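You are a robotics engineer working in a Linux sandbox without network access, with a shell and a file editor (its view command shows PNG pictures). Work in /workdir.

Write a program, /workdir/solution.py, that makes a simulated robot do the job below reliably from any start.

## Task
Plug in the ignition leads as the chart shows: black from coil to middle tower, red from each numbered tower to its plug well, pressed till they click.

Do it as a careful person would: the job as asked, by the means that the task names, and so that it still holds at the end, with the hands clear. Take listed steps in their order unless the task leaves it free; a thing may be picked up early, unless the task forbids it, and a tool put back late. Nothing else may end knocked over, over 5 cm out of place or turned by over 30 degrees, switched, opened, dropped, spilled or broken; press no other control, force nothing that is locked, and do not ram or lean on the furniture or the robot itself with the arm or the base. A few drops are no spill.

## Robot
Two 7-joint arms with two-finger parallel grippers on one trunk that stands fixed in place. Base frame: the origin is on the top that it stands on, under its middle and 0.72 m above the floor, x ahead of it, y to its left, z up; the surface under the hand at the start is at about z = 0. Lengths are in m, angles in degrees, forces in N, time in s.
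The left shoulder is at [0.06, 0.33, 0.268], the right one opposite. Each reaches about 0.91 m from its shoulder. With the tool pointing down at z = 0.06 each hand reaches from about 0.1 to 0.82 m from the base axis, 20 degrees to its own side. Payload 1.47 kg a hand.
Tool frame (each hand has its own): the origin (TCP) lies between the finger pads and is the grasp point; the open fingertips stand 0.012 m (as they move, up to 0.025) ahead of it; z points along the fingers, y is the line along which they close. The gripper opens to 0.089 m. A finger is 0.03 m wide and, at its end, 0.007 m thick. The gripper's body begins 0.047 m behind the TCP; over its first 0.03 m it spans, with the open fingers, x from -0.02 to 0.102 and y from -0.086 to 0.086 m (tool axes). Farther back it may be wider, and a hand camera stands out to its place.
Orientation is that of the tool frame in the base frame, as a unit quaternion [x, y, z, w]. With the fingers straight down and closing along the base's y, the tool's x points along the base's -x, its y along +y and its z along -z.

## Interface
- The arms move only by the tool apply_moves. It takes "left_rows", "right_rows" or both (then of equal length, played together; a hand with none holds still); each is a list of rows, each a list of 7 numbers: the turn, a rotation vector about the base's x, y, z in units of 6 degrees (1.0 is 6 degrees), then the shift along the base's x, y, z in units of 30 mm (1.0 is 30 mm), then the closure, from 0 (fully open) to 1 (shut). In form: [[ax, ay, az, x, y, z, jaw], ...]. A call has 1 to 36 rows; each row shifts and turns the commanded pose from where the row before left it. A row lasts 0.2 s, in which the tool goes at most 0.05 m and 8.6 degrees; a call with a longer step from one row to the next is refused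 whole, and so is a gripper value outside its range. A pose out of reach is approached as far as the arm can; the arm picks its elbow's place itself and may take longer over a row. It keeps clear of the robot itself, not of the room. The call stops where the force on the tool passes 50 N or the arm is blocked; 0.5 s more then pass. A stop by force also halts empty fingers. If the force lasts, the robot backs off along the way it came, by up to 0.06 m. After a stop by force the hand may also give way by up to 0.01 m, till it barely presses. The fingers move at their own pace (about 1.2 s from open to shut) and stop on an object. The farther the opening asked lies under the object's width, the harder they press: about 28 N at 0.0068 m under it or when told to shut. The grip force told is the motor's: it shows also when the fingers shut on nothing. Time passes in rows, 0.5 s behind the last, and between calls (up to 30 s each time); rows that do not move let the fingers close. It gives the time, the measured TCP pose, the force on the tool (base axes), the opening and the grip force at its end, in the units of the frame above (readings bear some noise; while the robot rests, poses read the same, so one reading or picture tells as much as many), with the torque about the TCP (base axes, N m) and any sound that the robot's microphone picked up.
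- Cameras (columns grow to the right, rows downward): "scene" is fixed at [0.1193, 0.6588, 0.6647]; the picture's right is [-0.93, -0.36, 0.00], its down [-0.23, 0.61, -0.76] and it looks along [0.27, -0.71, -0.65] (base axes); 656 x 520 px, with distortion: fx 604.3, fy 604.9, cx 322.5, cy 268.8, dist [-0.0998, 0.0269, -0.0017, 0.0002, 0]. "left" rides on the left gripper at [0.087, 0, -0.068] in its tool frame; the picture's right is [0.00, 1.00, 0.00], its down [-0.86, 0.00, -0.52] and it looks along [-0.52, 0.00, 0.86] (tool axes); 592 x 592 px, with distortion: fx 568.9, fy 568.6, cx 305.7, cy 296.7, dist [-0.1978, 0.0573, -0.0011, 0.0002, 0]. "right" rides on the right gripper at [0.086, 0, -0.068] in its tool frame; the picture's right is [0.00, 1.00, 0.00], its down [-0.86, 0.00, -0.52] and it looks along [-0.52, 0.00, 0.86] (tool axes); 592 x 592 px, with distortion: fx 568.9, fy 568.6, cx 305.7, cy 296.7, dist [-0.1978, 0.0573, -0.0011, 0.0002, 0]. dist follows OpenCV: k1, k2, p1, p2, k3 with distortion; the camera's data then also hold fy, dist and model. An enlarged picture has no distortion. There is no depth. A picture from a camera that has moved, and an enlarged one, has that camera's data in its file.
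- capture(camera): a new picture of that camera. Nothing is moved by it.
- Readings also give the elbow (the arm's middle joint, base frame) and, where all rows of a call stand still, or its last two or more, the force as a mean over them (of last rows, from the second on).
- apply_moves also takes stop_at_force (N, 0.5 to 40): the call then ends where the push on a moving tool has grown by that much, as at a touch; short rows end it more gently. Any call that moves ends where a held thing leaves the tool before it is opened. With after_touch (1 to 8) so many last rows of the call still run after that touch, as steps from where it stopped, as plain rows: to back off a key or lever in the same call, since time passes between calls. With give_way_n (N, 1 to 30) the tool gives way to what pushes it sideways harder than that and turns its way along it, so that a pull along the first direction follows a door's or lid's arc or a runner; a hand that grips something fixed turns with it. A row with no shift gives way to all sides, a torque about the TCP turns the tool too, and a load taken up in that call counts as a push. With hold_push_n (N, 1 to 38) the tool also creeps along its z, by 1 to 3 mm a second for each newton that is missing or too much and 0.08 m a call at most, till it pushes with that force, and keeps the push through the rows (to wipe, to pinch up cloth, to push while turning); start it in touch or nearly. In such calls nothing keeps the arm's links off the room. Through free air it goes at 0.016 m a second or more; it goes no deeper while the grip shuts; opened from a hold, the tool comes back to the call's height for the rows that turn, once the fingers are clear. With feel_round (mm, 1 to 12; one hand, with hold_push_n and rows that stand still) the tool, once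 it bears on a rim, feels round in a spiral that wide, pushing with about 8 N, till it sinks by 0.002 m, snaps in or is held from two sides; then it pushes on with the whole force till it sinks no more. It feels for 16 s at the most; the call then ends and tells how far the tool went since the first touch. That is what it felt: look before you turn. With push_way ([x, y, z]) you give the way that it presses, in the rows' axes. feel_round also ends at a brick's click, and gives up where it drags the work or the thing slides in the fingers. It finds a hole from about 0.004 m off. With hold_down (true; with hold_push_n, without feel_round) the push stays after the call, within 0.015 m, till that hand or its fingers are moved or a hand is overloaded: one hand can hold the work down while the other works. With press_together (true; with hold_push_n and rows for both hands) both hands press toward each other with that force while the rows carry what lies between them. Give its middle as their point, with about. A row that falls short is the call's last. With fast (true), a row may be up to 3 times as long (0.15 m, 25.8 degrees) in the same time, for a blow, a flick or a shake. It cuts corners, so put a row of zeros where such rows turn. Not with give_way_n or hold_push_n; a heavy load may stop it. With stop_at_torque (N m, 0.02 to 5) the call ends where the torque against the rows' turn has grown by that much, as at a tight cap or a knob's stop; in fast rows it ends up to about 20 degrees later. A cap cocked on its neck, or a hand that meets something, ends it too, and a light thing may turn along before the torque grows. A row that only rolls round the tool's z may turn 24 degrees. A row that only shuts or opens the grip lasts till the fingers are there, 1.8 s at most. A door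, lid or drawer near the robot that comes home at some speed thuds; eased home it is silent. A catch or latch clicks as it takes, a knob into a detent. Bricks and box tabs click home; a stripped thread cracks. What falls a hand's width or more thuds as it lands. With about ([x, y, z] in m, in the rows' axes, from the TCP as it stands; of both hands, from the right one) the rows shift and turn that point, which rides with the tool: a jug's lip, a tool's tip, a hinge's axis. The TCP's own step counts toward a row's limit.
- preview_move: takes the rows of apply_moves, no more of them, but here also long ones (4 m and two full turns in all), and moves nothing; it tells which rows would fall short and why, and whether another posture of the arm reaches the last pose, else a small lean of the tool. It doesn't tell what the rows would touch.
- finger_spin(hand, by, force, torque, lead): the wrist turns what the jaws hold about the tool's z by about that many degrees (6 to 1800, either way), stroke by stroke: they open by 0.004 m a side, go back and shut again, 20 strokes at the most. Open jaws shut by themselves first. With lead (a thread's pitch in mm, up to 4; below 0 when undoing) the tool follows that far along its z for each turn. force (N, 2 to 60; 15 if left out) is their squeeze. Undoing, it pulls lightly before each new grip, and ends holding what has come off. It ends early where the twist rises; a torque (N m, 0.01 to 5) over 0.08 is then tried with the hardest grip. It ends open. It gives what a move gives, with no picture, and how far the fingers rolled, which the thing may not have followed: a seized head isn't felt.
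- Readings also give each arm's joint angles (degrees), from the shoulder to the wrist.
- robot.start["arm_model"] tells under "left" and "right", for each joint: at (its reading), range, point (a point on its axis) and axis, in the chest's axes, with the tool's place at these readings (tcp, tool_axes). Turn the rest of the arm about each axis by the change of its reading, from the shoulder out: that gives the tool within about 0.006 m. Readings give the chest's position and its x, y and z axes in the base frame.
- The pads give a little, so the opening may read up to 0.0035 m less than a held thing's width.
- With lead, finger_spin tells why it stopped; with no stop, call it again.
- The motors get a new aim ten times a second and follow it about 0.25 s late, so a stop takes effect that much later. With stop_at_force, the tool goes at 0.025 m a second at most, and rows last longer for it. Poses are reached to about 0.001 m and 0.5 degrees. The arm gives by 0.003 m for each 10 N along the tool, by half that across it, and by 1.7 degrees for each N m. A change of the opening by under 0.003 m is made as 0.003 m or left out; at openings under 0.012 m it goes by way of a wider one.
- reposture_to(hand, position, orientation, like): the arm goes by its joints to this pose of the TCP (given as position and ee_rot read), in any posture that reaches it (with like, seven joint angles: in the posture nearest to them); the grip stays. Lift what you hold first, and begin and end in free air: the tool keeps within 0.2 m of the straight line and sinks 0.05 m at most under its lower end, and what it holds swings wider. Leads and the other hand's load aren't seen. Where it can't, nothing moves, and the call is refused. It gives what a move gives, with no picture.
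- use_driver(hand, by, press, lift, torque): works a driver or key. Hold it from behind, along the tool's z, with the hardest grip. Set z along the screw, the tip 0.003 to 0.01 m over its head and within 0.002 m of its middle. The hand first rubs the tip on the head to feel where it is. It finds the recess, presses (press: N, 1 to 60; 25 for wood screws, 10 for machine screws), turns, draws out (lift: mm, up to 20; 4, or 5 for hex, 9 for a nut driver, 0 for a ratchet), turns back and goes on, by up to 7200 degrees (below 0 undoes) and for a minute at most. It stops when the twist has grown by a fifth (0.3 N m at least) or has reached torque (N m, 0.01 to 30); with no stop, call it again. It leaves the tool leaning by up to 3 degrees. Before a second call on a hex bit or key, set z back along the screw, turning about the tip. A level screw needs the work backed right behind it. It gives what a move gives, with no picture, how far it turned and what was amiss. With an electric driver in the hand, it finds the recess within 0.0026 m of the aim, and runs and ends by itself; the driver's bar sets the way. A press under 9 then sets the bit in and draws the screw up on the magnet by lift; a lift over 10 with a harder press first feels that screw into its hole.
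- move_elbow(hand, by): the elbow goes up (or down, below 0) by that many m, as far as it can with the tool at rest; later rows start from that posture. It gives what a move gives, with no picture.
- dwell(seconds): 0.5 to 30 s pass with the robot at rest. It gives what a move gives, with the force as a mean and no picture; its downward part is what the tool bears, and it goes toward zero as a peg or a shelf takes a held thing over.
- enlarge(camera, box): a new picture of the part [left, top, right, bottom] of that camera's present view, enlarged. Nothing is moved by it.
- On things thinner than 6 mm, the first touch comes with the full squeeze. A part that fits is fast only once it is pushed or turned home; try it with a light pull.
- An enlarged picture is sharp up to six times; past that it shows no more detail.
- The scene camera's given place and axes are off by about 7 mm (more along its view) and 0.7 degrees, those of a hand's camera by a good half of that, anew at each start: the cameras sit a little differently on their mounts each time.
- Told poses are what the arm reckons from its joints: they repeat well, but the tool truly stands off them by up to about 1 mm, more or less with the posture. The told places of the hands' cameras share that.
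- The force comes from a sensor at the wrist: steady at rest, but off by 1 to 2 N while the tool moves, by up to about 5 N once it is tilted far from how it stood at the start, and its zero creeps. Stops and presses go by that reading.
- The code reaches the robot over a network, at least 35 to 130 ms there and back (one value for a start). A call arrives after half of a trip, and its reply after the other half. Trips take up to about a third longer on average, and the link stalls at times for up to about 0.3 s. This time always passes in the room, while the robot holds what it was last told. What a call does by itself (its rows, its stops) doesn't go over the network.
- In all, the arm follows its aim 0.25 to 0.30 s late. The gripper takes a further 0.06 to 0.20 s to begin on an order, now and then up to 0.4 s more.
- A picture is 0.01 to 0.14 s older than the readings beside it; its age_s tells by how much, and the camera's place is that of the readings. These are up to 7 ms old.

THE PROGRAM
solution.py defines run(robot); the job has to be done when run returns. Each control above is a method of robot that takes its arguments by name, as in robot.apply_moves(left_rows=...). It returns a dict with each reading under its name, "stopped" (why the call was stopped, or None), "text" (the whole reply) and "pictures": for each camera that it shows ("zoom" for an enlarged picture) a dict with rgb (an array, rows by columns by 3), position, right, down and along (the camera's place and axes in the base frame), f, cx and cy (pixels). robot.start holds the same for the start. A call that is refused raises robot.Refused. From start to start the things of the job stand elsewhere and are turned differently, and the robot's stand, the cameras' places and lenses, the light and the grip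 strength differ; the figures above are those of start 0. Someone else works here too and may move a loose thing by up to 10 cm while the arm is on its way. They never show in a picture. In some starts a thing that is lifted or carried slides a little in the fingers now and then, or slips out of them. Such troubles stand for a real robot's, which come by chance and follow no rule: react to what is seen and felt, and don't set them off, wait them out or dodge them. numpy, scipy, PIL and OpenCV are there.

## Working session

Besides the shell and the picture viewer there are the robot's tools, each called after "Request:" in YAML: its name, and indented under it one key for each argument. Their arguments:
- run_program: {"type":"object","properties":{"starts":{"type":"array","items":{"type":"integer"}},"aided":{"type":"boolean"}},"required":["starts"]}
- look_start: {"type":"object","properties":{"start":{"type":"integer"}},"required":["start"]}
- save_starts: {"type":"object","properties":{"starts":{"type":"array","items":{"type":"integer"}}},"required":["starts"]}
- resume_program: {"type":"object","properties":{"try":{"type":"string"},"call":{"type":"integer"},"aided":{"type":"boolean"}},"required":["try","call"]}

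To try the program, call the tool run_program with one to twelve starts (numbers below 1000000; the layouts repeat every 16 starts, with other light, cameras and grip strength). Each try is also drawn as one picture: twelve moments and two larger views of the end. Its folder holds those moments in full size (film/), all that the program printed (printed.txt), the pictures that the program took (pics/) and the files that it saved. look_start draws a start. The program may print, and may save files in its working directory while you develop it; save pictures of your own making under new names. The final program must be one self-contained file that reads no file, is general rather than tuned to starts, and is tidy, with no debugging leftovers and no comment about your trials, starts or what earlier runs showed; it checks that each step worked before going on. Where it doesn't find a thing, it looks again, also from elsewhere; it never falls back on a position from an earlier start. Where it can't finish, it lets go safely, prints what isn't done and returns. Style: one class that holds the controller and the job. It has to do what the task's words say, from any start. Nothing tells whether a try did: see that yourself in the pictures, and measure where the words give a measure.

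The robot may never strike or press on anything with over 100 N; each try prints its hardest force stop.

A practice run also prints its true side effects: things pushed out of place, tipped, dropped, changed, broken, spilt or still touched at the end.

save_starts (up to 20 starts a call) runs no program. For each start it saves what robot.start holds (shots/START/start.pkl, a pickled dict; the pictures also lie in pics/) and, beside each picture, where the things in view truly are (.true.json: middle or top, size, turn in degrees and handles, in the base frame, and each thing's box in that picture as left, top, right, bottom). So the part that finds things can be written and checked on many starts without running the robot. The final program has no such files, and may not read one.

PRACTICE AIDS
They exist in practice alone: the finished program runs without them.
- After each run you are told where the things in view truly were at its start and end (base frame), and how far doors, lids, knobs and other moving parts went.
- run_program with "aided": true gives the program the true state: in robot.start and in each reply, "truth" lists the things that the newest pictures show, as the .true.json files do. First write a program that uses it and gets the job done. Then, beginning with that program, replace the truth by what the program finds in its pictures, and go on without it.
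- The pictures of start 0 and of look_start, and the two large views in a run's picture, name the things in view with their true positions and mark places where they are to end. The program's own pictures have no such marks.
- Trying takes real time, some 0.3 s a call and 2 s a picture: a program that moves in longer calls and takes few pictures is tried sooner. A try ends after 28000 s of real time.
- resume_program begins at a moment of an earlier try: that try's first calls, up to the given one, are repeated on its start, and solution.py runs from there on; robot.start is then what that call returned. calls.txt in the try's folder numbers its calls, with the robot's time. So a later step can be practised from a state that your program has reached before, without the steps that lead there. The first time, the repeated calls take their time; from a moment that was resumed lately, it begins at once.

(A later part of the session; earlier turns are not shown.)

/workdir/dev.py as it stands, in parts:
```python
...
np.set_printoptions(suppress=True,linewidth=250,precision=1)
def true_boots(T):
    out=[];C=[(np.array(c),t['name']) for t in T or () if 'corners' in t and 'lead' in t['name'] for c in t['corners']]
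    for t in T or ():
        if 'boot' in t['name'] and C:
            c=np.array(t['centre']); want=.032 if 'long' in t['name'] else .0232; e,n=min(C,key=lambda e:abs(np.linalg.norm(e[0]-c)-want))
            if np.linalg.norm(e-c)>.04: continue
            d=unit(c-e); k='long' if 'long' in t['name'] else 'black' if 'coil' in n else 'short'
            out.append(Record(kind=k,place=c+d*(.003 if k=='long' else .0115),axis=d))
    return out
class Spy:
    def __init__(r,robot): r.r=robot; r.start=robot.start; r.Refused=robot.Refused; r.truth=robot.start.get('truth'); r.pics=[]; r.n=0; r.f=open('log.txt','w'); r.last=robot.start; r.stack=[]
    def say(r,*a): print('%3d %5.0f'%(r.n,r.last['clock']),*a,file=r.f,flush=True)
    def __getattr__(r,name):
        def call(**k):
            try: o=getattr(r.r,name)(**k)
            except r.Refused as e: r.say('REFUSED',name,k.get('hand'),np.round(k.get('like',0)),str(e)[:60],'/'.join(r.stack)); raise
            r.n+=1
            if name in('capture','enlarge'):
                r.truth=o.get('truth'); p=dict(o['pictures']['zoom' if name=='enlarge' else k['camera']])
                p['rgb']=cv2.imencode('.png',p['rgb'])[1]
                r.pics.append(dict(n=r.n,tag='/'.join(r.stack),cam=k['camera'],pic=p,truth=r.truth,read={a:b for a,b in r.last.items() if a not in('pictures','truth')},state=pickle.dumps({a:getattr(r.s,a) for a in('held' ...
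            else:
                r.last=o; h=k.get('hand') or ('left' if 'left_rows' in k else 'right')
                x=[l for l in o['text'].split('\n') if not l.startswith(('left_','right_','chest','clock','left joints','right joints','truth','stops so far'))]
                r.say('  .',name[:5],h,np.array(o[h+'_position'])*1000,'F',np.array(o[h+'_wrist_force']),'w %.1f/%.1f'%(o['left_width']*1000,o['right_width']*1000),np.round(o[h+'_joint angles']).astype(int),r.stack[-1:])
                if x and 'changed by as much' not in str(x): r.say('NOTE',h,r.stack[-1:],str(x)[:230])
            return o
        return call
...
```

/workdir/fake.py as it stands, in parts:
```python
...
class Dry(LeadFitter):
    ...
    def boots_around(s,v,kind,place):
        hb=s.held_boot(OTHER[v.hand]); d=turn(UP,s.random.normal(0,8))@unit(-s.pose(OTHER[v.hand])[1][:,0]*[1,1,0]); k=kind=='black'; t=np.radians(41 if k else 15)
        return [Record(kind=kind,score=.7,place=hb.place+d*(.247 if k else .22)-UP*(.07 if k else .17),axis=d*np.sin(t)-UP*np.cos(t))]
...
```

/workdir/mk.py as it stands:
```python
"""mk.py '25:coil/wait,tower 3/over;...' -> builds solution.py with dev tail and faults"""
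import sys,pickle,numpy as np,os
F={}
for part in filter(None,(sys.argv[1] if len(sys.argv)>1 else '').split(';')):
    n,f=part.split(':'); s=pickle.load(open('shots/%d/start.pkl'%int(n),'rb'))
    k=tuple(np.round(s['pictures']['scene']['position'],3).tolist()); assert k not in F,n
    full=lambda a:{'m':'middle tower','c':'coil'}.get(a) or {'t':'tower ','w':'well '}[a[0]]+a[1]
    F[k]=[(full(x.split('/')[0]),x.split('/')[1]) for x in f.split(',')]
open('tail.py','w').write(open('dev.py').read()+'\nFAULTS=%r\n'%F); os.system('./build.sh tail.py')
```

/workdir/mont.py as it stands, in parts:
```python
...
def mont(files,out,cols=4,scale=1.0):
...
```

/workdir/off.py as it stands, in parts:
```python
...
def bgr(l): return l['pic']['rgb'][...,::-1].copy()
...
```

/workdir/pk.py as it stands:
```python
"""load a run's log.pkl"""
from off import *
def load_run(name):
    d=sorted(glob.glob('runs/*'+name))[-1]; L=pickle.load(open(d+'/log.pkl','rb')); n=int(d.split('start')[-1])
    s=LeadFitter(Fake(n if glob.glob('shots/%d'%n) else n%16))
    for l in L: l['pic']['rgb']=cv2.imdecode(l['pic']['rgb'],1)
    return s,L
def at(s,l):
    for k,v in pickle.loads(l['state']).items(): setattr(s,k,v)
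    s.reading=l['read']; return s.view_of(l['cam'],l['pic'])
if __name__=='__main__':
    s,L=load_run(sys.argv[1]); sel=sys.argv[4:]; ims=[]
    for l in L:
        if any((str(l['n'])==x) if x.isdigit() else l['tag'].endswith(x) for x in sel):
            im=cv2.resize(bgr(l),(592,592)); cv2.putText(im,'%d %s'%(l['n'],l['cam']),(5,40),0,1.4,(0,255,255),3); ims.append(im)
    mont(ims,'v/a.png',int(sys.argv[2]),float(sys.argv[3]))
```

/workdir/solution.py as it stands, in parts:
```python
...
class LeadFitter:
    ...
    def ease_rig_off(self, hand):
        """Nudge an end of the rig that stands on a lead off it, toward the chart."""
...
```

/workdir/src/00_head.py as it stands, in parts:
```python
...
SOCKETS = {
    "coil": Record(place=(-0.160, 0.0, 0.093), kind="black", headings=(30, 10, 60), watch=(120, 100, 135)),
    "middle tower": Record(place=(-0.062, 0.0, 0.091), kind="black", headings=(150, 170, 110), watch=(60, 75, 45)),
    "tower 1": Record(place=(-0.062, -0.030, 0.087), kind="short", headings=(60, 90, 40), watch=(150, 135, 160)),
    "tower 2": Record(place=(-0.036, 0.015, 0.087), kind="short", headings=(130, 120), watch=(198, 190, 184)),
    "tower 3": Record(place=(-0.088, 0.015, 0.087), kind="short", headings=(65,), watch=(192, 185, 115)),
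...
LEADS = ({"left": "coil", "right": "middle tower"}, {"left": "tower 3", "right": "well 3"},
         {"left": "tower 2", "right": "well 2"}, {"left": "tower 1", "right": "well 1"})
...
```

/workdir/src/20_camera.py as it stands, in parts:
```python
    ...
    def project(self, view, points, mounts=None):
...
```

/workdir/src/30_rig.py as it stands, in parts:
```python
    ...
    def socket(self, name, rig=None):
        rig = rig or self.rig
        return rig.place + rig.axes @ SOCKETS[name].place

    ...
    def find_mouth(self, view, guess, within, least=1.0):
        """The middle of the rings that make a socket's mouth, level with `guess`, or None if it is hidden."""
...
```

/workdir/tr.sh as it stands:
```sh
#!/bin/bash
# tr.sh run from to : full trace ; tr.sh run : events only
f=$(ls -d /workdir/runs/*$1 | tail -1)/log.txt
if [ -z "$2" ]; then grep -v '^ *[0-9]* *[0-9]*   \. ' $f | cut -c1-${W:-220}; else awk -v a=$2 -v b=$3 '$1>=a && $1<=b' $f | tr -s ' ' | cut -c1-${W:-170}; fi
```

Request:
run_program:
  starts: [0,1,2,3,4,5,6,7,8,25,10,11]
  aided: true

```text
start 0: the program ran to its end; ended at 205 s after 113 calls; force stops 0; side effects: none; picture: runs/017_start0/film.png
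truly, at the start (base frame, m): coil lead middle [0.167, -0.025, 0.005]; short lead boot middle [0.175, 0.115, 0.009], turned 25.0 degrees; short lead boot middle [0.16, -0.164, 0.009], turned 175.0 degrees; spark plug lead middle [0.226, -0.054, 0.005]; short lead boot middle [0.24, 0.13, 0.009], turned 168.0 degrees; long lead boot middle [0.203, -0.246, 0.009], turned -14.0 degrees; spark plug lead middle [0.262, 0.067, 0.005]; short lead boot middle [0.265, 0.252, 0.009], turned 4.0 degrees; long lead boot middle [0.256, -0.126, 0.009], turned 179.0 degrees; spark plug lead middle [0.302, -0.007, 0.005]; short lead boot middle [0.31, 0.177, 0.009], turned -1.0 degrees; long lead boot middle [0.294, -0.2, 0.009], turned 180.0 degrees; ignition rig middle [0.42, 0.06, 0.046], turned -100.0 degrees; ignition chart middle [0.61, 0.009, 0.133], turned -95.0 degrees
truly, at the end (base frame, m): coil lead middle [0.442, 0.2, 0.181]; short lead boot middle [0.464, 0.315, 0.149], turned -92.0 degrees; short lead boot middle [0.431, 0.122, 0.102], turned -111.0 degrees; spark plug lead middle [0.226, -0.054, 0.005]; short lead boot middle [0.241, 0.13, 0.009], turned -2.0 degrees; long lead boot middle [0.203, -0.246, 0.009], turned -7.0 degrees; spark plug lead middle [0.262, 0.067, 0.005]; short lead boot middle [0.265, 0.252, 0.009], turned 4.0 degrees; long lead boot middle [0.256, -0.126, 0.009], turned 179.0 degrees; spark plug lead middle [0.302, -0.007, 0.005]; short lead boot middle [0.31, 0.177, 0.009], turned -1.0 degrees; long lead boot middle [0.294, -0.2, 0.009], turned 180.0 degrees; ignition rig middle [0.42, 0.06, 0.046], turned -100.0 degrees; ignition chart middle [0.61, 0.009, 0.133], turned -95.0 degrees
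Setback: the left hand has no hold on its boot.
ution.py", line 1317, in fit_lead
    super().fit_lead(lead)
    ~~~~~~~~~~~~~~~~^^^^^^
  File "solution.py", line 1244, in fit_lead
    self.attempt(self.next_step, lead)
    ~~~~~~~~~~~~^^^^^^^^^^^^^^^^^^^^^^
  File "solution.py", line 1234, in attempt
    step(*arguments)
    ~~~~^^^^^^^^^^^^
  File "solution.py", line 1228, in next_step
    self.take_loose_end(lead)
    ~~~~~~~~~~~~~~~~~~~^^^^^^
  File "solution.py", line 1342, in g
    try: o=f(s,*a,**k)
           ~^^^^^^^^^^
  File "solution.py", line 942, in take_loose_end
    assert False, "data"
           ^^^^^
AssertionError: data

plugged 1 real 295 s

start 1: the program ran to its end; ended at 211 s after 113 calls; force stops 0; side effects: none; picture: runs/017_start1/film.png
truly, at the start (base frame, m): coil lead middle [0.193, 0.043, 0.005]; short lead boot middle [0.183, 0.182, 0.009], turned 15.0 degrees; short lead boot middle [0.203, -0.097, 0.009], turned -178.0 degrees; spark plug lead middle [0.27, 0.118, 0.005]; short lead boot middle [0.287, 0.302, 0.009], turned 172.0 degrees; long lead boot middle [0.235, -0.071, 0.009], turned -14.0 degrees; spark plug lead middle [0.265, 0.058, 0.011]; short lead boot middle [0.193, 0.228, 0.009], turned 23.0 degrees; long lead boot middle [0.325, -0.125, 0.009], turned -163.0 degrees; spark plug lead middle [0.339, 0.032, 0.005]; short lead boot middle [0.33, 0.217, 0.009], turned 4.0 degrees; long lead boot middle [0.348, -0.16, 0.009], turned -175.0 degrees; ignition chart middle [0.609, 0.076, 0.133], turned -83.0 degrees; ignition rig middle [0.425, -0.013, 0.046], turned -86.0 degrees; fuse box lid middle [0.361, -0.523, 0.03], turned -87.0 degrees; main fuse middle [0.244, -0.484, 0.006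], turned -87.0 degrees
truly, at the end (base frame, m): coil lead middle [0.421, 0.127, 0.182]; short lead boot middle [0.422, 0.245, 0.152], turned -58.0 degrees; short lead boot middle [0.421, 0.049, 0.102], turned -118.0 degrees; spark plug lead middle [0.27, 0.118, 0.005]; short lead boot middle [0.287, 0.302, 0.009], turned 172.0 degrees; long lead boot middle [0.235, -0.071, 0.009], turned -13.0 degrees; spark plug lead middle [0.265, 0.058, 0.011]; short lead boot middle [0.193, 0.228, 0.009], turned 23.0 degrees; long lead boot middle [0.325, -0.125, 0.009], turned -163.0 degrees; spark plug lead middle [0.339, 0.032, 0.005]; short lead boot middle [0.33, 0.217, 0.009], turned 4.0 degrees; long lead boot middle [0.348, -0.16, 0.009], turned -175.0 degrees; ignition rig middle [0.425, -0.013, 0.046], turned -86.0 degrees; ignition chart middle [0.609, 0.076, 0.133], turned -83.0 degrees
Setback: the left hand has no hold on its boot.
ution.py", line 1317, in fit_lead
    super().fit_lead(lead)
    ~~~~~~~~~~~~~~~~^^^^^^
  File "solution.py", line 1244, in fit_lead
    self.attempt(self.next_step, lead)
    ~~~~~~~~~~~~^^^^^^^^^^^^^^^^^^^^^^
  File "solution.py", line 1234, in attempt
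    step(*arguments)
    ~~~~^^^^^^^^^^^^
  File "solution.py", line 1228, in next_step
    self.take_loose_end(lead)
    ~~~~~~~~~~~~~~~~~~~^^^^^^
  File "solution.py", line 1342, in g
    try: o=f(s,*a,**k)
           ~^^^^^^^^^^
  File "solution.py", line 942, in take_loose_end
    assert False, "data"
           ^^^^^
AssertionError: data

plugged 1 real 297 s

start 2: the program ran to its end; ended at 675 s after 401 calls; force stops 0; side effects: none; picture: runs/017_start2/film.png
truly, at the start (base frame, m): coil lead middle [0.148, 0.037, 0.005]; short lead boot middle [0.171, 0.175, 0.009], turned 18.0 degrees; short lead boot middle [0.124, -0.1, 0.009], turned 168.0 degrees; spark plug lead middle [0.283, -0.16, 0.005]; short lead boot middle [0.267, 0.024, 0.009], turned 6.0 degrees; long lead boot middle [0.298, -0.353, 0.009], turned -173.0 degrees; spark plug lead middle [0.247, -0.021, 0.005]; short lead boot middle [0.25, 0.164, 0.009], turned 0.0 degrees; long lead boot middle [0.243, -0.214, 0.009], turned -179.0 degrees; spark plug lead middle [0.309, -0.073, 0.005]; short lead boot middle [0.294, 0.111, 0.009], turned 6.0 degrees; long lead boot middle [0.323, -0.265, 0.009], turned -174.0 degrees; ignition chart middle [0.593, -0.015, 0.133], turned -86.0 degrees; ignition rig middle [0.403, -0.043, 0.046], turned -90.0 degrees; fuse box lid middle [0.333, -0.585, 0.03], turned -86.0 degrees
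truly, at the end (base frame, m): coil lead middle [0.414, 0.063, 0.176]; short lead boot middle [0.404, 0.117, 0.104], turned -79.0 degrees; short lead boot middle [0.404, 0.018, 0.102], turned -124.0 degrees; spark plug lead middle [0.391, -0.052, 0.181]; short lead boot middle [0.373, 0.019, 0.098], turned -31.0 degrees; long lead boot middle [0.402, -0.099, 0.063], turned -169.0 degrees; spark plug lead middle [0.408, -0.088, 0.18]; short lead boot middle [0.417, -0.008, 0.098], turned 36.0 degrees; long lead boot middle [0.402, -0.149, 0.064], turned -169.0 degrees; spark plug lead middle [0.414, -0.078, 0.162]; short lead boot middle [0.418, 0.044, 0.098], turned -33.0 degrees; long lead boot middle [0.402, -0.198, 0.063], turned -115.0 degrees; ignition rig middle [0.403, -0.043, 0.046], turned -90.0 degrees
Setback: no way for the left hand to carry its boot.
Setback: the right hand has no hold on its boot.
Setback: the left hand has no hold on its boot.
All leads are plugged in.
plugged 8 real 1052 s

start 3: the program ran to its end; ended at 311 s after 185 calls; force stops 0; side effects: none; picture: runs/017_start3/film.png
truly, at the start (base frame, m): coil lead middle [0.148, 0.074, 0.005]; short lead boot middle [0.162, -0.064, 0.009], turned -176.0 degrees; spark plug lead middle [0.2, 0.028, 0.005]; long lead boot middle [0.182, -0.164, 0.009], turned 177.0 degrees; spark plug lead middle [0.261, 0.126, 0.005]; long lead boot middle [0.246, -0.067, 0.009], turned 178.0 degrees; spark plug lead middle [0.317, 0.006, 0.005]; short lead boot middle [0.327, 0.19, 0.009], turned -2.0 degrees; long lead boot middle [0.306, -0.187, 0.009], turned 179.0 degrees; ignition rig middle [0.415, 0.022, 0.046], turned -92.0 degrees; ignition chart middle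 [0.597, 0.042, 0.133], turned -91.0 degrees; fuse box lid middle [0.297, -0.496, 0.03], turned -91.0 degrees
truly, at the end (base frame, m): coil lead middle [0.424, 0.128, 0.178]; short lead boot middle [0.42, 0.182, 0.104], turned -32.0 degrees; short lead boot middle [0.417, 0.083, 0.102], turned -121.0 degrees; spark plug lead middle [0.202, 0.027, 0.005]; long lead boot middle [0.182, -0.165, 0.009], turned 175.0 degrees; spark plug lead middle [0.356, -0.041, 0.123]; short lead boot middle [0.277, 0.066, 0.022], turned 11.0 degrees; long lead boot middle [0.41, -0.133, 0.063], turned -118.0 degrees; spark plug lead middle [0.317, 0.006, 0.005]; short lead boot middle [0.327, 0.19, 0.009], turned -3.0 degrees; long lead boot middle [0.306, -0.187, 0.009], turned 177.0 degrees; ignition rig middle [0.415, 0.022, 0.046], turned -92.0 degrees; main fuse middle [0.182, -0.45, 0.006], turned -91.0 degrees; fuse box lid middle [0.297, -0.496, 0.03], turned -91.0 degrees; ignition chart middle [0.597, 0.042, 0.133], turned -91.0 degrees
Setback: the left hand has no hold on its boot.
ution.py", line 1317, in fit_lead
    super().fit_lead(lead)
    ~~~~~~~~~~~~~~~~^^^^^^
  File "solution.py", line 1244, in fit_lead
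    self.attempt(self.next_step, lead)
    ~~~~~~~~~~~~^^^^^^^^^^^^^^^^^^^^^^
  File "solution.py", line 1234, in attempt
    step(*arguments)
    ~~~~^^^^^^^^^^^^
  File "solution.py", line 1228, in next_step
    self.take_loose_end(lead)
    ~~~~~~~~~~~~~~~~~~~^^^^^^
  File "solution.py", line 1342, in g
    try: o=f(s,*a,**k)
           ~^^^^^^^^^^
  File "solution.py", line 942, in take_loose_end
    assert False, "data"
           ^^^^^
AssertionError: data

plugged 3 real 445 s

start 4: the program ran to its end; ended at 891 s after 514 calls; force stops 0; side effects: none; picture: runs/017_start4/film.png
truly, at the start (base frame, m): coil lead middle [0.11, -0.068, 0.005]; short lead boot middle [0.091, 0.07, 0.009], turned 36.0 degrees; short lead boot middle [0.128, -0.206, 0.009], turned -174.0 degrees; spark plug lead middle [0.193, -0.061, 0.005]; short lead boot middle [0.217, 0.122, 0.009], turned -6.0 degrees; long lead boot middle [0.168, -0.252, 0.009], turned 174.0 degrees; spark plug lead middle [0.235, -0.146, 0.005]; short lead boot middle [0.257, 0.037, 0.009], turned -6.0 degrees; long lead boot middle [0.211, -0.337, 0.009], turned 175.0 degrees; spark plug lead middle [0.299, -0.027, 0.005]; short lead boot middle [0.338, 0.154, 0.009], turned -11.0 degrees; long lead boot middle [0.257, -0.215, 0.009], turned 170.0 degrees; ignition chart middle [0.573, -0.152, 0.133], turned -98.0 degrees; ignition rig middle [0.381, -0.147, 0.046], turned -95.0 degrees; fuse box lid middle [0.205, -0.643, 0.03], turned -98.0 degrees
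truly, at the end (base frame, m): coil lead middle [0.4, -0.042, 0.177]; short lead boot middle [0.394, 0.013, 0.104], turned -68.0 degrees; short lead boot middle [0.387, -0.086, 0.102], turned -131.0 degrees; spark plug lead middle [0.367, -0.154, 0.181]; short lead boot middle [0.356, -0.082, 0.098], turned -35.0 degrees; long lead boot middle [0.376, -0.202, 0.064], turned -170.0 degrees; spark plug lead middle [0.389, -0.183, 0.163]; short lead boot middle [0.403, -0.061, 0.098], turned -83.0 degrees; long lead boot middle [0.368, -0.301, 0.064], turned -125.0 degrees; spark plug lead middle [0.381, -0.192, 0.179]; short lead boot middle [0.398, -0.112, 0.098], turned 30.0 degrees; long lead boot middle [0.372, -0.252, 0.064], turned 163.0 degrees; ignition rig middle [0.381, -0.147, 0.046], turned -95.0 degrees; fuse box lid middle [0.205, -0.643, 0.03], turned -98.0 degrees; ignition chart middle [0.573, -0.152, 0.133], turned -98.0 degrees
Setback: the right hand has no hold on its boot.
Setback: fault.
Setback: the boot did not go into the tower 3.
ution.py", line 1317, in fit_lead
    super().fit_lead(lead)
    ~~~~~~~~~~~~~~~~^^^^^^
  File "solution.py", line 1244, in fit_lead
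    self.attempt(self.next_step, lead)
    ~~~~~~~~~~~~^^^^^^^^^^^^^^^^^^^^^^
  File "solution.py", line 1234, in attempt
    step(*arguments)
    ~~~~^^^^^^^^^^^^
  File "solution.py", line 1228, in next_step
    self.take_loose_end(lead)
    ~~~~~~~~~~~~~~~~~~~^^^^^^
  File "solution.py", line 1342, in g
    try: o=f(s,*a,**k)
           ~^^^^^^^^^^
  File "solution.py", line 942, in take_loose_end
    assert False, "data"
           ^^^^^
AssertionError: data

plugged 7 real 1398 s

start 5: the program ran to its end; ended at 335 s after 187 calls; force stops 0; side effects: none; picture: runs/017_start5/film.png
truly, at the start (base frame, m): coil lead middle [0.199, 0.078, 0.005]; short lead boot middle [0.198, 0.218, 0.009], turned 9.0 degrees; short lead boot middle [0.201, -0.061, 0.009], turned 178.0 degrees; spark plug lead middle [0.223, -0.014, 0.005]; short lead boot middle [0.27, 0.165, 0.009], turned 5.0 degrees; long lead boot middle [0.17, -0.199, 0.009], turned 168.0 degrees; spark plug lead middle [0.272, 0.067, 0.005]; short lead boot middle [0.301, 0.249, 0.009], turned 172.0 degrees; long lead boot middle [0.218, -0.118, 0.009], turned -22.0 degrees; spark plug lead middle [0.316, -0.038, 0.005]; short lead boot middle [0.378, 0.136, 0.009], turned -9.0 degrees; long lead boot middle [0.243, -0.216, 0.009], turned -31.0 degrees; ignition rig middle [0.452, -0.039, 0.046], turned -95.0 degrees; ignition chart middle [0.629, 0.017, 0.133], turned -94.0 degrees
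truly, at the end (base frame, m): spark plug lead middle [0.223, -0.014, 0.005]; long lead boot middle [0.169, -0.199, 0.009], turned 164.0 degrees; spark plug lead middle [0.348, -0.144, 0.124]; short lead boot middle [0.223, -0.097, 0.025], turned 73.0 degrees; long lead boot middle [0.439, -0.193, 0.063], turned -146.0 degrees; spark plug lead middle [0.317, -0.038, 0.005]; long lead boot middle [0.243, -0.216, 0.009], turned -24.0 degrees; ignition rig middle [0.452, -0.039, 0.046], turned -95.0 degrees; main fuse middle [0.186, -0.466, 0.006], turned -95.0 degrees; fuse box lid middle [0.297, -0.52, 0.03], turned -95.0 degrees; ignition chart middle [0.629, 0.017, 0.133], turned -94.0 degrees
Setback: laid.
ution.py", line 1317, in fit_lead
    super().fit_lead(lead)
    ~~~~~~~~~~~~~~~~^^^^^^
  File "solution.py", line 1244, in fit_lead
    self.attempt(self.next_step, lead)
    ~~~~~~~~~~~~^^^^^^^^^^^^^^^^^^^^^^
  File "solution.py", line 1234, in attempt
    step(*arguments)
    ~~~~^^^^^^^^^^^^
  File "solution.py", line 1228, in next_step
    self.take_loose_end(lead)
    ~~~~~~~~~~~~~~~~~~~^^^^^^
  File "solution.py", line 1342, in g
    try: o=f(s,*a,**k)
           ~^^^^^^^^^^
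  File "solution.py", line 942, in take_loose_end
    assert False, "data"
           ^^^^^
AssertionError: data

plugged 3 real 522 s

start 6: the program ran to its end; ended at 498 s after 271 calls; force stops 0; side effects: none; picture: runs/017_start6/film.png
truly, at the start (base frame, m): coil lead middle [0.279, 0.097, 0.032]; short lead boot middle [0.153, 0.149, 0.009], turned 45.0 degrees; short lead boot middle [0.397, 0.046, 0.083], turned -177.0 degrees; spark plug lead middle [0.176, -0.047, 0.01]; short lead boot middle [0.126, 0.13, 0.008], turned -167.0 degrees; long lead boot middle [0.259, -0.22, 0.009], turned 28.0 degrees; spark plug lead middle [0.274, -0.029, 0.005]; short lead boot middle [0.243, 0.153, 0.009], turned 11.0 degrees; long lead boot middle [0.306, -0.219, 0.009], turned -168.0 degrees; spark plug lead middle [0.323, -0.02, 0.005]; short lead boot middle [0.29, 0.161, 0.009], turned 11.0 degrees; long lead boot middle [0.356, -0.211, 0.009], turned -168.0 degrees; ignition chart middle [0.598, 0.057, 0.133], turned -81.0 degrees; ignition rig middle [0.414, 0.023, 0.046], turned -85.0 degrees
truly, at the end (base frame, m): coil lead middle [0.417, 0.13, 0.176]; short lead boot middle [0.401, 0.183, 0.104], turned -45.0 degrees; short lead boot middle [0.409, 0.084, 0.102], turned -119.0 degrees; spark plug lead middle [0.176, -0.047, 0.01]; short lead boot middle [0.126, 0.13, 0.008], turned -167.0 degrees; long lead boot middle [0.259, -0.22, 0.009], turned 28.0 degrees; spark plug lead middle [0.422, -0.012, 0.162]; short lead boot middle [0.421, 0.112, 0.098], turned 11.0 degrees; long lead boot middle [0.427, -0.131, 0.063], turned -138.0 degrees; spark plug lead middle [0.356, 0.001, 0.122]; short lead boot middle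 [0.274, 0.106, 0.02], turned 76.0 degrees; long lead boot middle [0.422, -0.081, 0.063], turned 170.0 degrees; ignition rig middle [0.414, 0.023, 0.046], turned -85.0 degrees; ignition chart middle [0.598, 0.057, 0.133], turned -81.0 degrees
Setback: the left hand has no hold on its boot.
ution.py", line 1317, in fit_lead
    super().fit_lead(lead)
    ~~~~~~~~~~~~~~~~^^^^^^
  File "solution.py", line 1244, in fit_lead
    self.attempt(self.next_step, lead)
    ~~~~~~~~~~~~^^^^^^^^^^^^^^^^^^^^^^
  File "solution.py", line 1234, in attempt
    step(*arguments)
    ~~~~^^^^^^^^^^^^
  File "solution.py", line 1228, in next_step
    self.take_loose_end(lead)
    ~~~~~~~~~~~~~~~~~~~^^^^^^
  File "solution.py", line 1342, in g
    try: o=f(s,*a,**k)
           ~^^^^^^^^^^
  File "solution.py", line 942, in take_loose_end
    assert False, "data"
           ^^^^^
AssertionError: data

plugged 5 real 740 s

start 7: the program ran to its end; ended at 499 s after 268 calls; force stops 0; side effects: none; picture: runs/017_start7/film.png
truly, at the start (base frame, m): coil lead middle [0.165, -0.17, 0.005]; short lead boot middle [0.136, -0.034, 0.009], turned 40.0 degrees; short lead boot middle [0.194, -0.306, 0.009], turned -170.0 degrees; spark plug lead middle [0.223, -0.048, 0.005]; short lead boot middle [0.186, 0.133, 0.009], turned 13.0 degrees; long lead boot middle [0.262, -0.237, 0.009], turned -166.0 degrees; spark plug lead middle [0.273, -0.082, 0.005]; short lead boot middle [0.236, 0.099, 0.009], turned 13.0 degrees; long lead boot middle [0.311, -0.271, 0.009], turned -166.0 degrees; spark plug lead middle [0.333, -0.133, 0.005]; short lead boot middle [0.291, 0.046, 0.009], turned 9.0 degrees; long lead boot middle [0.403, -0.312, 0.009], turned -153.0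 degrees; ignition rig middle [0.401, -0.01, 0.046], turned -83.0 degrees; ignition chart middle [0.594, -0.01, 0.133], turned -79.0 degrees
truly, at the end (base frame, m): coil lead middle [0.399, 0.098, 0.177]; short lead boot middle [0.381, 0.15, 0.104], turned -43.0 degrees; short lead boot middle [0.394, 0.052, 0.102], turned -114.0 degrees; spark plug lead middle [0.407, -0.042, 0.175]; short lead boot middle [0.417, 0.068, 0.099], turned -9.0 degrees; long lead boot middle [0.414, -0.114, 0.064], turned -160.0 degrees; spark plug lead middle [0.273, -0.082, 0.005]; short lead boot middle [0.236, 0.099, 0.009], turned 12.0 degrees; long lead boot middle [0.311, -0.271, 0.009], turned -168.0 degrees; spark plug lead middle [0.413, -0.045, 0.163]; short lead boot middle [0.404, 0.079, 0.099], turned -19.0 degrees; long lead boot middle [0.42, -0.163, 0.063], turned -128.0 degrees; ignition rig middle [0.401, -0.01, 0.046], turned -83.0 degrees; ignition chart middle [0.594, -0.01, 0.133], turned -79.0 degrees
Setback: the left hand has no hold on its boot.
ution.py", line 1317, in fit_lead
    super().fit_lead(lead)
    ~~~~~~~~~~~~~~~~^^^^^^
  File "solution.py", line 1244, in fit_lead
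    self.attempt(self.next_step, lead)
    ~~~~~~~~~~~~^^^^^^^^^^^^^^^^^^^^^^
  File "solution.py", line 1234, in attempt
    step(*arguments)
    ~~~~^^^^^^^^^^^^
  File "solution.py", line 1228, in next_step
    self.take_loose_end(lead)
    ~~~~~~~~~~~~~~~~~~~^^^^^^
  File "solution.py", line 1342, in g
    try: o=f(s,*a,**k)
           ~^^^^^^^^^^
  File "solution.py", line 942, in take_loose_end
    assert False, "data"
           ^^^^^
AssertionError: data

plugged 5 real 757 s

start 8: the program ran to its end; ended at 982 s after 547 calls; force stops 0; side effects: none; picture: runs/017_start8/film.png
truly, at the start (base frame, m): coil lead middle [0.171, 0.1, 0.005]; short lead boot middle [0.195, 0.237, 0.009], turned -1.0 degrees; short lead boot middle [0.147, -0.038, 0.009], turned 168.0 degrees; spark plug lead middle [0.226, -0.108, 0.005]; short lead boot middle [0.187, 0.073, 0.009], turned -177.0 degrees; long lead boot middle [0.256, -0.298, 0.009], turned 6.0 degrees; spark plug lead middle [0.222, -0.043, 0.008]; short lead boot middle [0.254, 0.139, 0.008], turned -10.0 degrees; long lead boot middle [0.173, -0.23, 0.009], turned 166.0 degrees; spark plug lead middle [0.293, 0.073, 0.005]; short lead boot middle [0.312, 0.256, 0.009], turned -4.0 degrees; long lead boot middle [0.272, -0.119, 0.009], turned 176.0 degrees; ignition chart middle [0.575, -0.071, 0.133], turned -94.0 degrees; ignition rig middle [0.395, 0.01, 0.046], turned -97.0 degrees
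truly, at the end (base frame, m): coil lead middle [0.416, 0.12, 0.176]; short lead boot middle [0.408, 0.172, 0.104], turned -70.0 degrees; short lead boot middle [0.399, 0.073, 0.102], turned -72.0 degrees; spark plug lead middle [0.387, -0.033, 0.179]; short lead boot middle [0.409, 0.046, 0.098], turned 28.0 degrees; long lead boot middle [0.38, -0.092, 0.063], turned 154.0 degrees; spark plug lead middle [0.398, -0.023, 0.159]; short lead boot middle [0.415, 0.098, 0.098], turned 91.0 degrees; long lead boot middle [0.375, -0.142, 0.063], turned 130.0 degrees; spark plug lead middle [0.377, 0.004, 0.181]; short lead boot middle [0.368, 0.077, 0.098], turned -8.0 degrees; long lead boot middle [0.385, -0.043, 0.064], turned 172.0 degrees; ignition rig middle [0.391, 0.012, 0.046], turned -96.0 degrees
Setback: fault.
Setback: the right hand has no hold on its boot.
Setback: the left hand has no hold on its boot.
Setback: the boot did not go into the tower 3.
Setback: the left hand has no hold on its boot.
Setback: no way for the left hand to carry its boot.
All leads are plugged in.
plugged 8 real 1638 s

start 25: the program ran to its end; ended at 550 s after 315 calls; force stops 0; side effects: none; picture: runs/017_start25/film.png
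truly, at the start (base frame, m): coil lead middle [0.181, -0.042, 0.005]; short lead boot middle [0.159, 0.096, 0.009], turned 19.0 degrees; short lead boot middle [0.204, -0.18, 0.009], turned -173.0 degrees; spark plug lead middle [0.378, -0.129, 0.005]; short lead boot middle [0.328, 0.049, 0.008], turned 18.0 degrees; long lead boot middle [0.418, -0.318, 0.008], turned -169.0 degrees; spark plug lead middle [0.269, 0.046, 0.005]; short lead boot middle [0.258, 0.23, 0.009], turned 5.0 degrees; long lead boot middle [0.28, -0.147, 0.009], turned -174.0 degrees; spark plug lead middle [0.344, 0.106, 0.011]; short lead boot middle [0.39, 0.283, 0.009], turned -13.0 degrees; long lead boot middle [0.253, -0.06, 0.01], turned 164.0 degrees; ignition chart middle [0.607, 0.031, 0.133], turned -81.0 degrees; ignition rig middle [0.45, -0.04, 0.049], turned -81.0 degrees; fuse box lid middle [0.399, -0.559, 0.03], turned -81.0 degrees; main fuse middle [0.278, -0.532, 0.006], turned -81.0 degrees
truly, at the end (base frame, m): coil lead middle [0.407, 0.041, 0.176]; short lead boot middle [0.379, 0.089, 0.104], turned -40.0 degrees; short lead boot middle [0.41, -0.006, 0.102], turned -104.0 degrees; spark plug lead middle [0.377, -0.129, 0.005]; short lead boot middle [0.325, 0.048, 0.009], turned 18.0 degrees; long lead boot middle [0.419, -0.318, 0.009], turned -169.0 degrees; spark plug lead middle [0.445, -0.097, 0.162]; short lead boot middle [0.415, 0.023, 0.098], turned 19.0 degrees; long lead boot middle [0.474, -0.212, 0.063], turned -122.0 degrees; spark plug lead middle [0.345, -0.068, 0.007]; short lead boot middle [0.287, 0.107, 0.009], turned 18.0 degrees; long lead boot middle [0.388, -0.256, 0.009], turned -166.0 degrees; fuse box lid middle [0.399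, -0.559, 0.03], turned -81.0 degrees; main fuse middle [0.278, -0.532, 0.006], turned -81.0 degrees
Setback: the well 2 is not where it was.
Setback: no way for the left hand to carry its boot.
Setback: no way for the left hand to carry its boot.
Setback: no way for the left hand to carry its boot.
Setback: no way for the left hand to carry its boot.
Setback: no way for the left hand to carry its boot.
Setback: no way for the left hand to carry its boot.
Setback: no way for the left hand to carry its boot.
Setback: no way for the left hand to carry its boot.
Traceback (most recent call last):
  File "solution.py", line 1360, in run
    try: s.run()
         ~~~~~^^
  File "solution.py", line 1255, in run
    self.fit_lead(lead)
    ~~~~~~~~~~~~~^^^^^^
  File "solution.py", line 1318, in fit_lead
    assert s.plugged.issuperset(lead.values()),'lead failed'
           ~~~~~~~~~~~~~~~~~~~~^^^^^^^^^^^^^^^
AssertionError: lead failed

plugged 4 real 830 s

start 10: the program ran to its end; ended at 696 s after 396 calls; force stops 0; side effects: none; picture: runs/017_start10/film.png
truly, at the start (base frame, m): coil lead middle [0.149, -0.04, 0.005]; short lead boot middle [0.109, 0.094, 0.009], turned 45.0 degrees; short lead boot middle [0.188, -0.173, 0.009], turned -166.0 degrees; spark plug lead middle [0.21, 0.021, 0.005]; short lead boot middle [0.157, 0.197, 0.009], turned 18.0 degrees; long lead boot middle [0.265, -0.165, 0.009], turned -162.0 degrees; spark plug lead middle [0.28, -0.06, 0.005]; short lead boot middle [0.258, 0.123, 0.009], turned 8.0 degrees; long lead boot middle [0.302, -0.252, 0.009], turned -171.0 degrees; spark plug lead middle [0.326, -0.076, 0.005]; short lead boot middle [0.307, 0.107, 0.009], turned 7.0 degrees; long lead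 boot middle [0.346, -0.268, 0.009], turned -172.0 degrees; ignition rig middle [0.423, 0.022, 0.046], turned -75.0 degrees; ignition chart middle [0.615, 0.021, 0.133], turned -80.0 degrees
truly, at the end (base frame, m): coil lead middle [0.406, 0.128, 0.176]; short lead boot middle [0.381, 0.177, 0.104], turned -55.0 degrees; short lead boot middle [0.407, 0.082, 0.102], turned -103.0 degrees; spark plug lead middle [0.437, -0.019, 0.179]; short lead boot middle [0.427, 0.061, 0.098], turned 61.0 degrees; long lead boot middle [0.45, -0.079, 0.064], turned -154.0 degrees; spark plug lead middle [0.442, -0.008, 0.162]; short lead boot middle [0.413, 0.111, 0.099], turned 21.0 degrees; long lead boot middle [0.463, -0.127, 0.063], turned -66.0 degrees; spark plug lead middle [0.37, 0.052, 0.123]; short lead boot middle [0.275, 0.144, 0.021], turned 52.0 degrees; long lead boot middle [0.437, -0.03, 0.064], turned -154.0 degrees; ignition rig middle [0.423, 0.022, 0.046], turned -75.0 degrees; ignition chart middle [0.615, 0.021, 0.133], turned -80.0 degrees
Setback: the left hand has no hold on its boot.
Setback: fault.
Setback: the left hand has no hold on its boot.
ution.py", line 1317, in fit_lead
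    super().fit_lead(lead)
    ~~~~~~~~~~~~~~~~^^^^^^
  File "solution.py", line 1244, in fit_lead
    self.attempt(self.next_step, lead)
    ~~~~~~~~~~~~^^^^^^^^^^^^^^^^^^^^^^
  File "solution.py", line 1234, in attempt
    step(*arguments)
    ~~~~^^^^^^^^^^^^
  File "solution.py", line 1228, in next_step
    self.take_loose_end(lead)
    ~~~~~~~~~~~~~~~~~~~^^^^^^
  File "solution.py", line 1342, in g
    try: o=f(s,*a,**k)
           ~^^^^^^^^^^
  File "solution.py", line 942, in take_loose_end
    assert False, "data"
           ^^^^^
AssertionError: data

plugged 7 real 1086 s

start 11: the program ran to its end; ended at 645 s after 376 calls; force stops 0; side effects: none; picture: runs/017_start11/film.png
truly, at the start (base frame, m): coil lead middle [0.157, -0.053, 0.005]; short lead boot middle [0.173, 0.085, 0.009], turned 22.0 degrees; short lead boot middle [0.14, -0.192, 0.009], turned 171.0 degrees; spark plug lead middle [0.239, 0.155, 0.005]; long lead boot middle [0.273, -0.035, 0.008], turned -169.0 degrees; spark plug lead middle [0.258, 0.075, 0.013]; short lead boot middle [0.296, 0.255, 0.009], turned 167.0 degrees; long lead boot middle [0.237, -0.116, 0.008], turned -6.0 degrees; spark plug lead middle [0.285, -0.028, 0.005]; short lead boot middle [0.269, 0.156, 0.009], turned 6.0 degrees; long lead boot middle [0.301, -0.22, 0.009], turned -175.0 degrees; ignition rig middle [0.402, 0.027, 0.046], turned -80.0 degrees; ignition chart middle [0.587, 0.077, 0.133], turned -85.0 degrees; fuse box lid middle [0.336, -0.496, 0.03], turned -85.0 degrees
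truly, at the end (base frame, m): coil lead middle [0.391, 0.133, 0.177]; short lead boot middle [0.375, 0.185, 0.104], turned -39.0 degrees; short lead boot middle [0.392, 0.088, 0.102], turned -96.0 degrees; spark plug lead middle [0.394, 0.017, 0.181]; short lead boot middle [0.362, 0.083, 0.098], turned -31.0 degrees; long lead boot middle [0.412, -0.027, 0.063], turned -160.0 degrees; spark plug lead middle [0.415, -0.011, 0.18]; short lead boot middle [0.41, 0.065, 0.098], turned -68.0 degrees; long lead boot middle [0.421, -0.077, 0.063], turned -56.0 degrees; spark plug lead middle [0.417, -0.002, 0.161]; short lead boot middle [0.401, 0.116, 0.098], turned -14.0 degrees; long lead boot middle [0.429, -0.125, 0.064], turned -105.0 degrees; ignition rig middle [0.402, 0.027, 0.046], turned -80.0 degrees
Setback: no way for the right hand to carry its boot.
Setback: no way for the left hand to carry its boot.
Setback: the right hand has no hold on its boot.
Setback: no way for the left hand to carry its boot.
All leads are plugged in.
plugged 8 real 1025 s
```

```bash
cd /workdir
./ev.sh '017_start25' | cut -c1-420; grep -h " aim \|fit_rig\|spot_rig" runs/017_start25/log.txt | grep -v '> aim' | tr -s ' ' | sed -E 's/aim .*rig/aim rig/; s/\{.*//' | cut -c1-120; W=120 ./tr.sh 017_start25 21 29
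```

```text
== 017_start25
<0 > find_rig> <21 > ease_rig_off left> 24:REF[-31,-42,100,160,57,14,-154.]REFUSED reposture_to left [ -31. -42. 100. 160. 57. 14. -154.] it found no way there; nothing moved ease_rig_off <29 > find_rig> <49 > ease_rig_off left> 52:REF[-31,-41,100,160,55,13,-152.]REFUSED reposture_to left [ -31. -41. 100. 160. 55. 13. -152.] it found no way there; nothing moved ease_rig_off <57 > find_rig> 
77:pick R L |113:mid click |133:coil click 
152:pick R <171 right ['carry'] ['heard: thud']> L (30,0,0) |193:w3 feel click |213:t3 feel stall click 
245:pick R L (30,0,0) |291:w2 ERR[-1.3 -2.3 7.8] <293 TROUBLE the well 2 is not where it was plug/aim> <293 > lay_down> <300 TROUBLE no way for the left hand to carry its boot lay_down/carry> <300 > lay_down> <301 TROUBLE no way for the left hand to carry its boot lay_down/carry> <301 > lay_down> <302 TROUBLE no way for the left hand to carry its boot lay_down/carry> <302 > lay_down> <303 TROUBLE no way for the left 
AssertionError: lead failed
 21 35 fit_rig (array([450.9, -38.9, 2.2]), np.float64(-81.34)) 
 34 65 spot_rig off 4.8
 49 87 fit_rig (array([450.8, -39.1, 2. ]), np.float64(-81.17)) 
 62 117 spot_rig off 5.9
 77 140 fit_rig (array([451.7, -38.5, 2.4]), np.float64(-81.53)) 
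 81 149 spot_rig off 5.3
116 214 aim rig [451. -38. 2.4] -81.5 ([0.451, -0.04, 0.049], -81.0)
136 245 aim rig [451.3 -38.2 2.4] -81.5 ([0.451, -0.04, 0.049], -81.0)
159 281 spot_rig off 5.4
196 349 aim rig [451.1 -38.4 2.4] -81.5 ([0.451, -0.04, 0.049], -81.0)
216 384 aim rig [451.5 -38.6 2.4] -81.5 ([0.451, -0.04, 0.049], -81.0)
253 445 spot_rig off 5.4
 21 35 fit_rig (array([450.9, -38.9, 2.2]), np.float64(-81.34)) {'left': array([ 3.1, -3.8, -2.2, -2.1, -1.7, 3.5]), 'ri
 21 35 > ease_rig_off left
 22 41 . repos right [ 299.8 -449.8 299.7] F [-0.2 -0.2 0. ] w 88.8/88.8 [ 2 -40 -25 135 -7 88 54] ['park']
 23 43 . apply left [299.8 449.7 299.5] F [-0.2 -0.3 -0.1] w 4.4/88.8 [ 5 -41 -27 135 -9 88 56] ['ease_rig_off']
 24 46 . repos left [397.9 171.4 252.6] F [-0.3 0.2 -0.3] w 4.4/88.8 [-13 -41 36 148 24 51 -49] ['ease_rig_off']
 24 46 REFUSED reposture_to left [ -31. -42. 100. 160. 57. 14. -154.] it found no way there; nothing moved ease_rig_off
 25 48 . repos left [369.6 183. 266.8] F [0. 0.3 0. ] w 4.4/88.8 [ 35 -40 -3 150 -15 54 -51] ['ease_rig_off']
 26 50 . repos left [372.2 161.7 183.8] F [ 0.3 0.3 -0.2] w 4.4/88.8 [ 79 -38 -41 154 -52 56 -54] ['ease_rig_off']
 27 52 . repos left [342. 106. 58.6] F [0. 0. 0.1] w 4.4/88.8 [129 -36 -83 156 -90 58 -55] ['ease_rig_off']
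 28 56 . apply left [375.3 110.2 58.4] F [-4.8 -0.5 0.3] w 4.4/88.8 [129 -36 -88 153 -93 56 -59] ['ease_rig_off']
 29 57 . apply left [338.6 104.8 79. ] F [-0.1 0.2 -0.3] w 4.4/88.8 [124 -36 -75 157 -86 59 -58] ['ease_rig_off']
 29 57 > find_rig
```

```bash
cd /workdir && python3 - <<'E'
from pk import *
s,L=load_run('017_start25'); ims=[]
for l in L:
    if l['tag'].endswith('survey') and l['cam']=='left':
        im=bgr(l); cv2.putText(im,str(l['n']),(5,40),0,1.4,(0,255,255),3); ims.append(im[:400])
cv2.imwrite('v/a.png',cv2.resize(np.vstack([np.hstack(ims[:3]),np.hstack((ims[3:6]+ims[-1:]*3)[:3])]),None,fx=.7,fy=.7))
E
```

```text
(no output)
```

View /workdir/v/a.png

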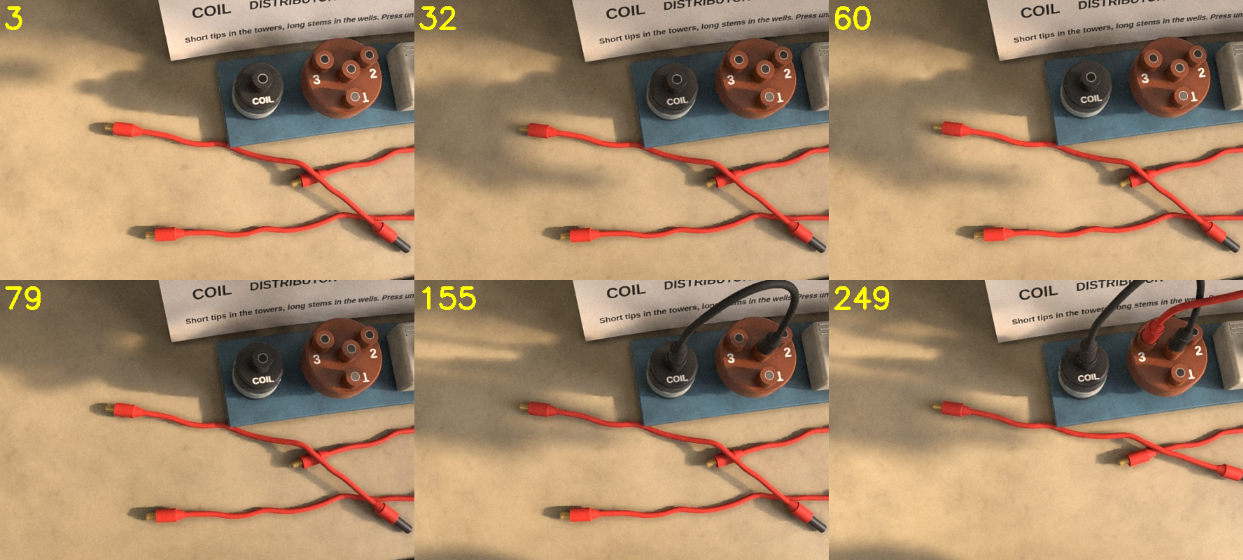

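```bash
cd /workdir && cat > t_loose.py <<'E'
from pk import *
src=open('dev.py').read(); exec(src[src.index('def true_boots'):src.index('class Spy')])
np.set_printoptions(precision=0)
T={0:(.464,.315,.149),1:(.422,.245,.152),3:(.277,.066,.022),4:(.356,-.082,.098),5:(.223,-.097,.025),6:(.274,.106,.02),7:(.417,.068,.099),10:(.275,.144,.021)}
ims=[]
for n in map(int,sys.argv[1:]):
    s,L=load_run('017_start%d'%n); o=[]
    for l in L:
        if 'take_loose_end' not in l['tag']: continue
        v=at(s,l); lead=[x for x in LEADS if x['left'] not in s.plugged][0]; kind=SOCKETS[lead['left']].kind; t=np.array(T[n])
        d=v.axes[:,2]; z=.15 if kind=='black' else .04; B=s.boots_around(v,kind,v.place+d*(z-v.place[2])/d[2])
        hit=[b for b in B if np.linalg.norm(b.place-.0115*b.axis-t)<.04]
        o.append('%d:'%(len(B)-len(hit))+','.join('%.2f/%.0f'%(b.score,1000*np.linalg.norm(b.place-.0115*b.axis-t)) for b in hit))
        im=bgr(l); cv2.circle(im,tuple(np.clip(s.project(v,t),-999,999).astype(int).tolist()),60,(0,255,0),3); ims.append(im)
    print(n,' '.join(o))
    while len(ims)%8: ims.append(ims[0]*0)
mont([im for i,im in enumerate(ims) if i//8<4],'v/a.png',8,0.32)
E
python3 t_loose.py 1 6 7 4 0 3 5 10
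```

```text
1 0: 0: 0: 0: 0: 0: 0: 0:
6 1:0.74/12 0: 0:0.76/8 0:0.77/6 0: 0: 0: 0:
7 1: 0: 1: 0: 0: 0: 0: 0:Traceback (most recent call last):
  File "/workdir/t_loose.py", line 10, in <module>
    v=at(s,l); lead=[x for x in LEADS if x['left'] not in s.plugged][0]; kind=SOCKETS[lead['left']].kind; t=np.array(T[n])
                    ~~~~~~~~~~~~~~~~~~~~~~~~~~~~~~~~~~~~~~~~~~~~~~~~^^^
IndexError: list index out of range
```

View /workdir/v/a.png

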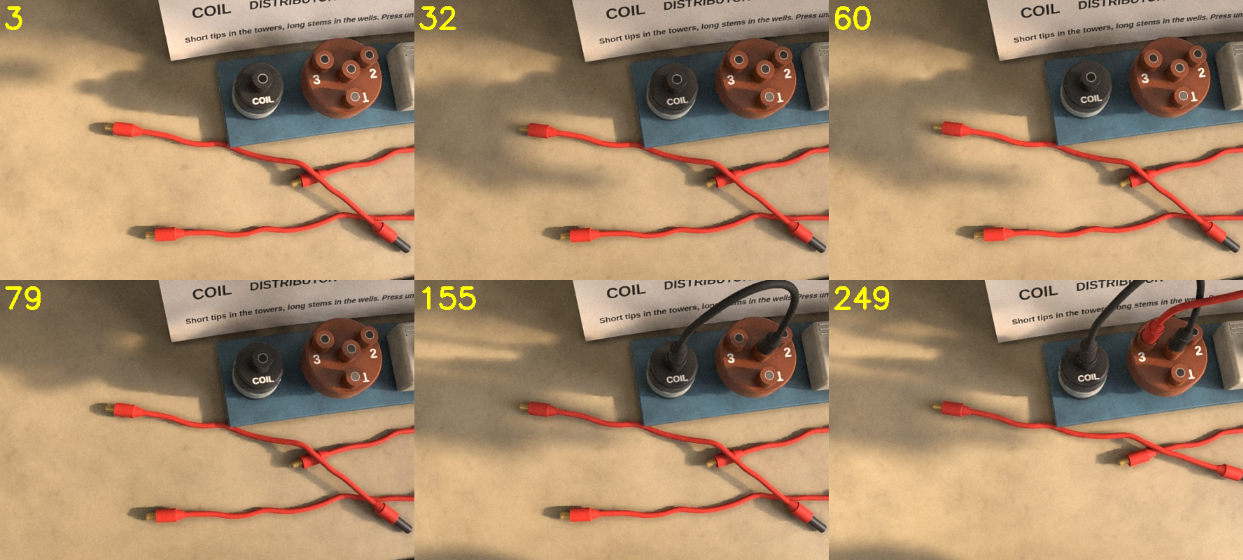

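```bash
cd /workdir && cat > t_chk.py <<'E'
from pk import *
ims=[]
for name in sys.argv[1:]:
    s,L=load_run(name); o=[]
    for l in L:
        if l['tag']!='check_sockets': continue
        v=at(s,l); nm=min((n for x in LEADS for h,n in x.items() if h==l['cam']),key=lambda n:np.linalg.norm(s.project(v,s.socket(n))-np.array(v.free.shape)/2))
        s.last_score=0; m=s.find_mouth(v,s.socket(nm),.004); o.append('%s%s %.2f%s'%(nm[0],nm[-1],s.last_score,'' if m is None else '!'))
        if name.endswith('017_start4'): ims.append(cv2.resize(bgr(l),(592,592)))
    print(name,*o)
mont(ims,'v/b.png',8,0.32)
E
python3 t_chk.py 017_start4 015_start{20,7,28,30,29}; python3 t_loose.py 1 6 7 0 3 5 10;  python3 - <<'E'
import cv2,numpy as np
a=cv2.imread('/workdir/v/a.png'); b=cv2.imread('/workdir/v/b.png')
cv2.imwrite('/workdir/v/a.png',np.vstack([b,a[:a.shape[0]*3//4]]))
E
```

```text
017_start4 cl 0.32 mr 0.43 w3 1.16! w2 0.87 w1 0.94
015_start20 cl 0.36 mr 0.49 w3 0.90 w2 0.86 w1 0.93
015_start7 cl 0.37 t3 0.17 w3 0.64 t2 0.59 w2 0.40 t1 0.15 w1 0.36
015_start28 cl 0.18 t3 0.21 w3 0.48 t2 0.32 w2 0.36 t1 0.12 w1 0.41
015_start30 cl 0.20 mr 0.59 t3 0.22 w3 0.44 t2 0.26 w2 0.46 t1 0.19 w1 0.79
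015_start29 cl 0.18 t3 0.22 w3 0.46 t2 0.13 w2 0.41 t1 0.18
1 0: 0: 0: 0: 0: 0: 0: 0:
6 1:0.74/12 0: 0:0.76/8 0:0.77/6 0: 0: 0: 0:
7 1: 0: 1: 0: 0: 0: 0: 0:
0 0: 0: 0: 0: 0: 0: 0: 0:
3 2:0.73/12 0: 1:0.75/7 0:0.76/7 0: 0: 0: 0:
5 2: 0: 1: 0: 0: 0: 0: 0:
10 0:0.74/5 0: 0:0.77/6 0:0.78/4 0: 0: 0: 0:
```

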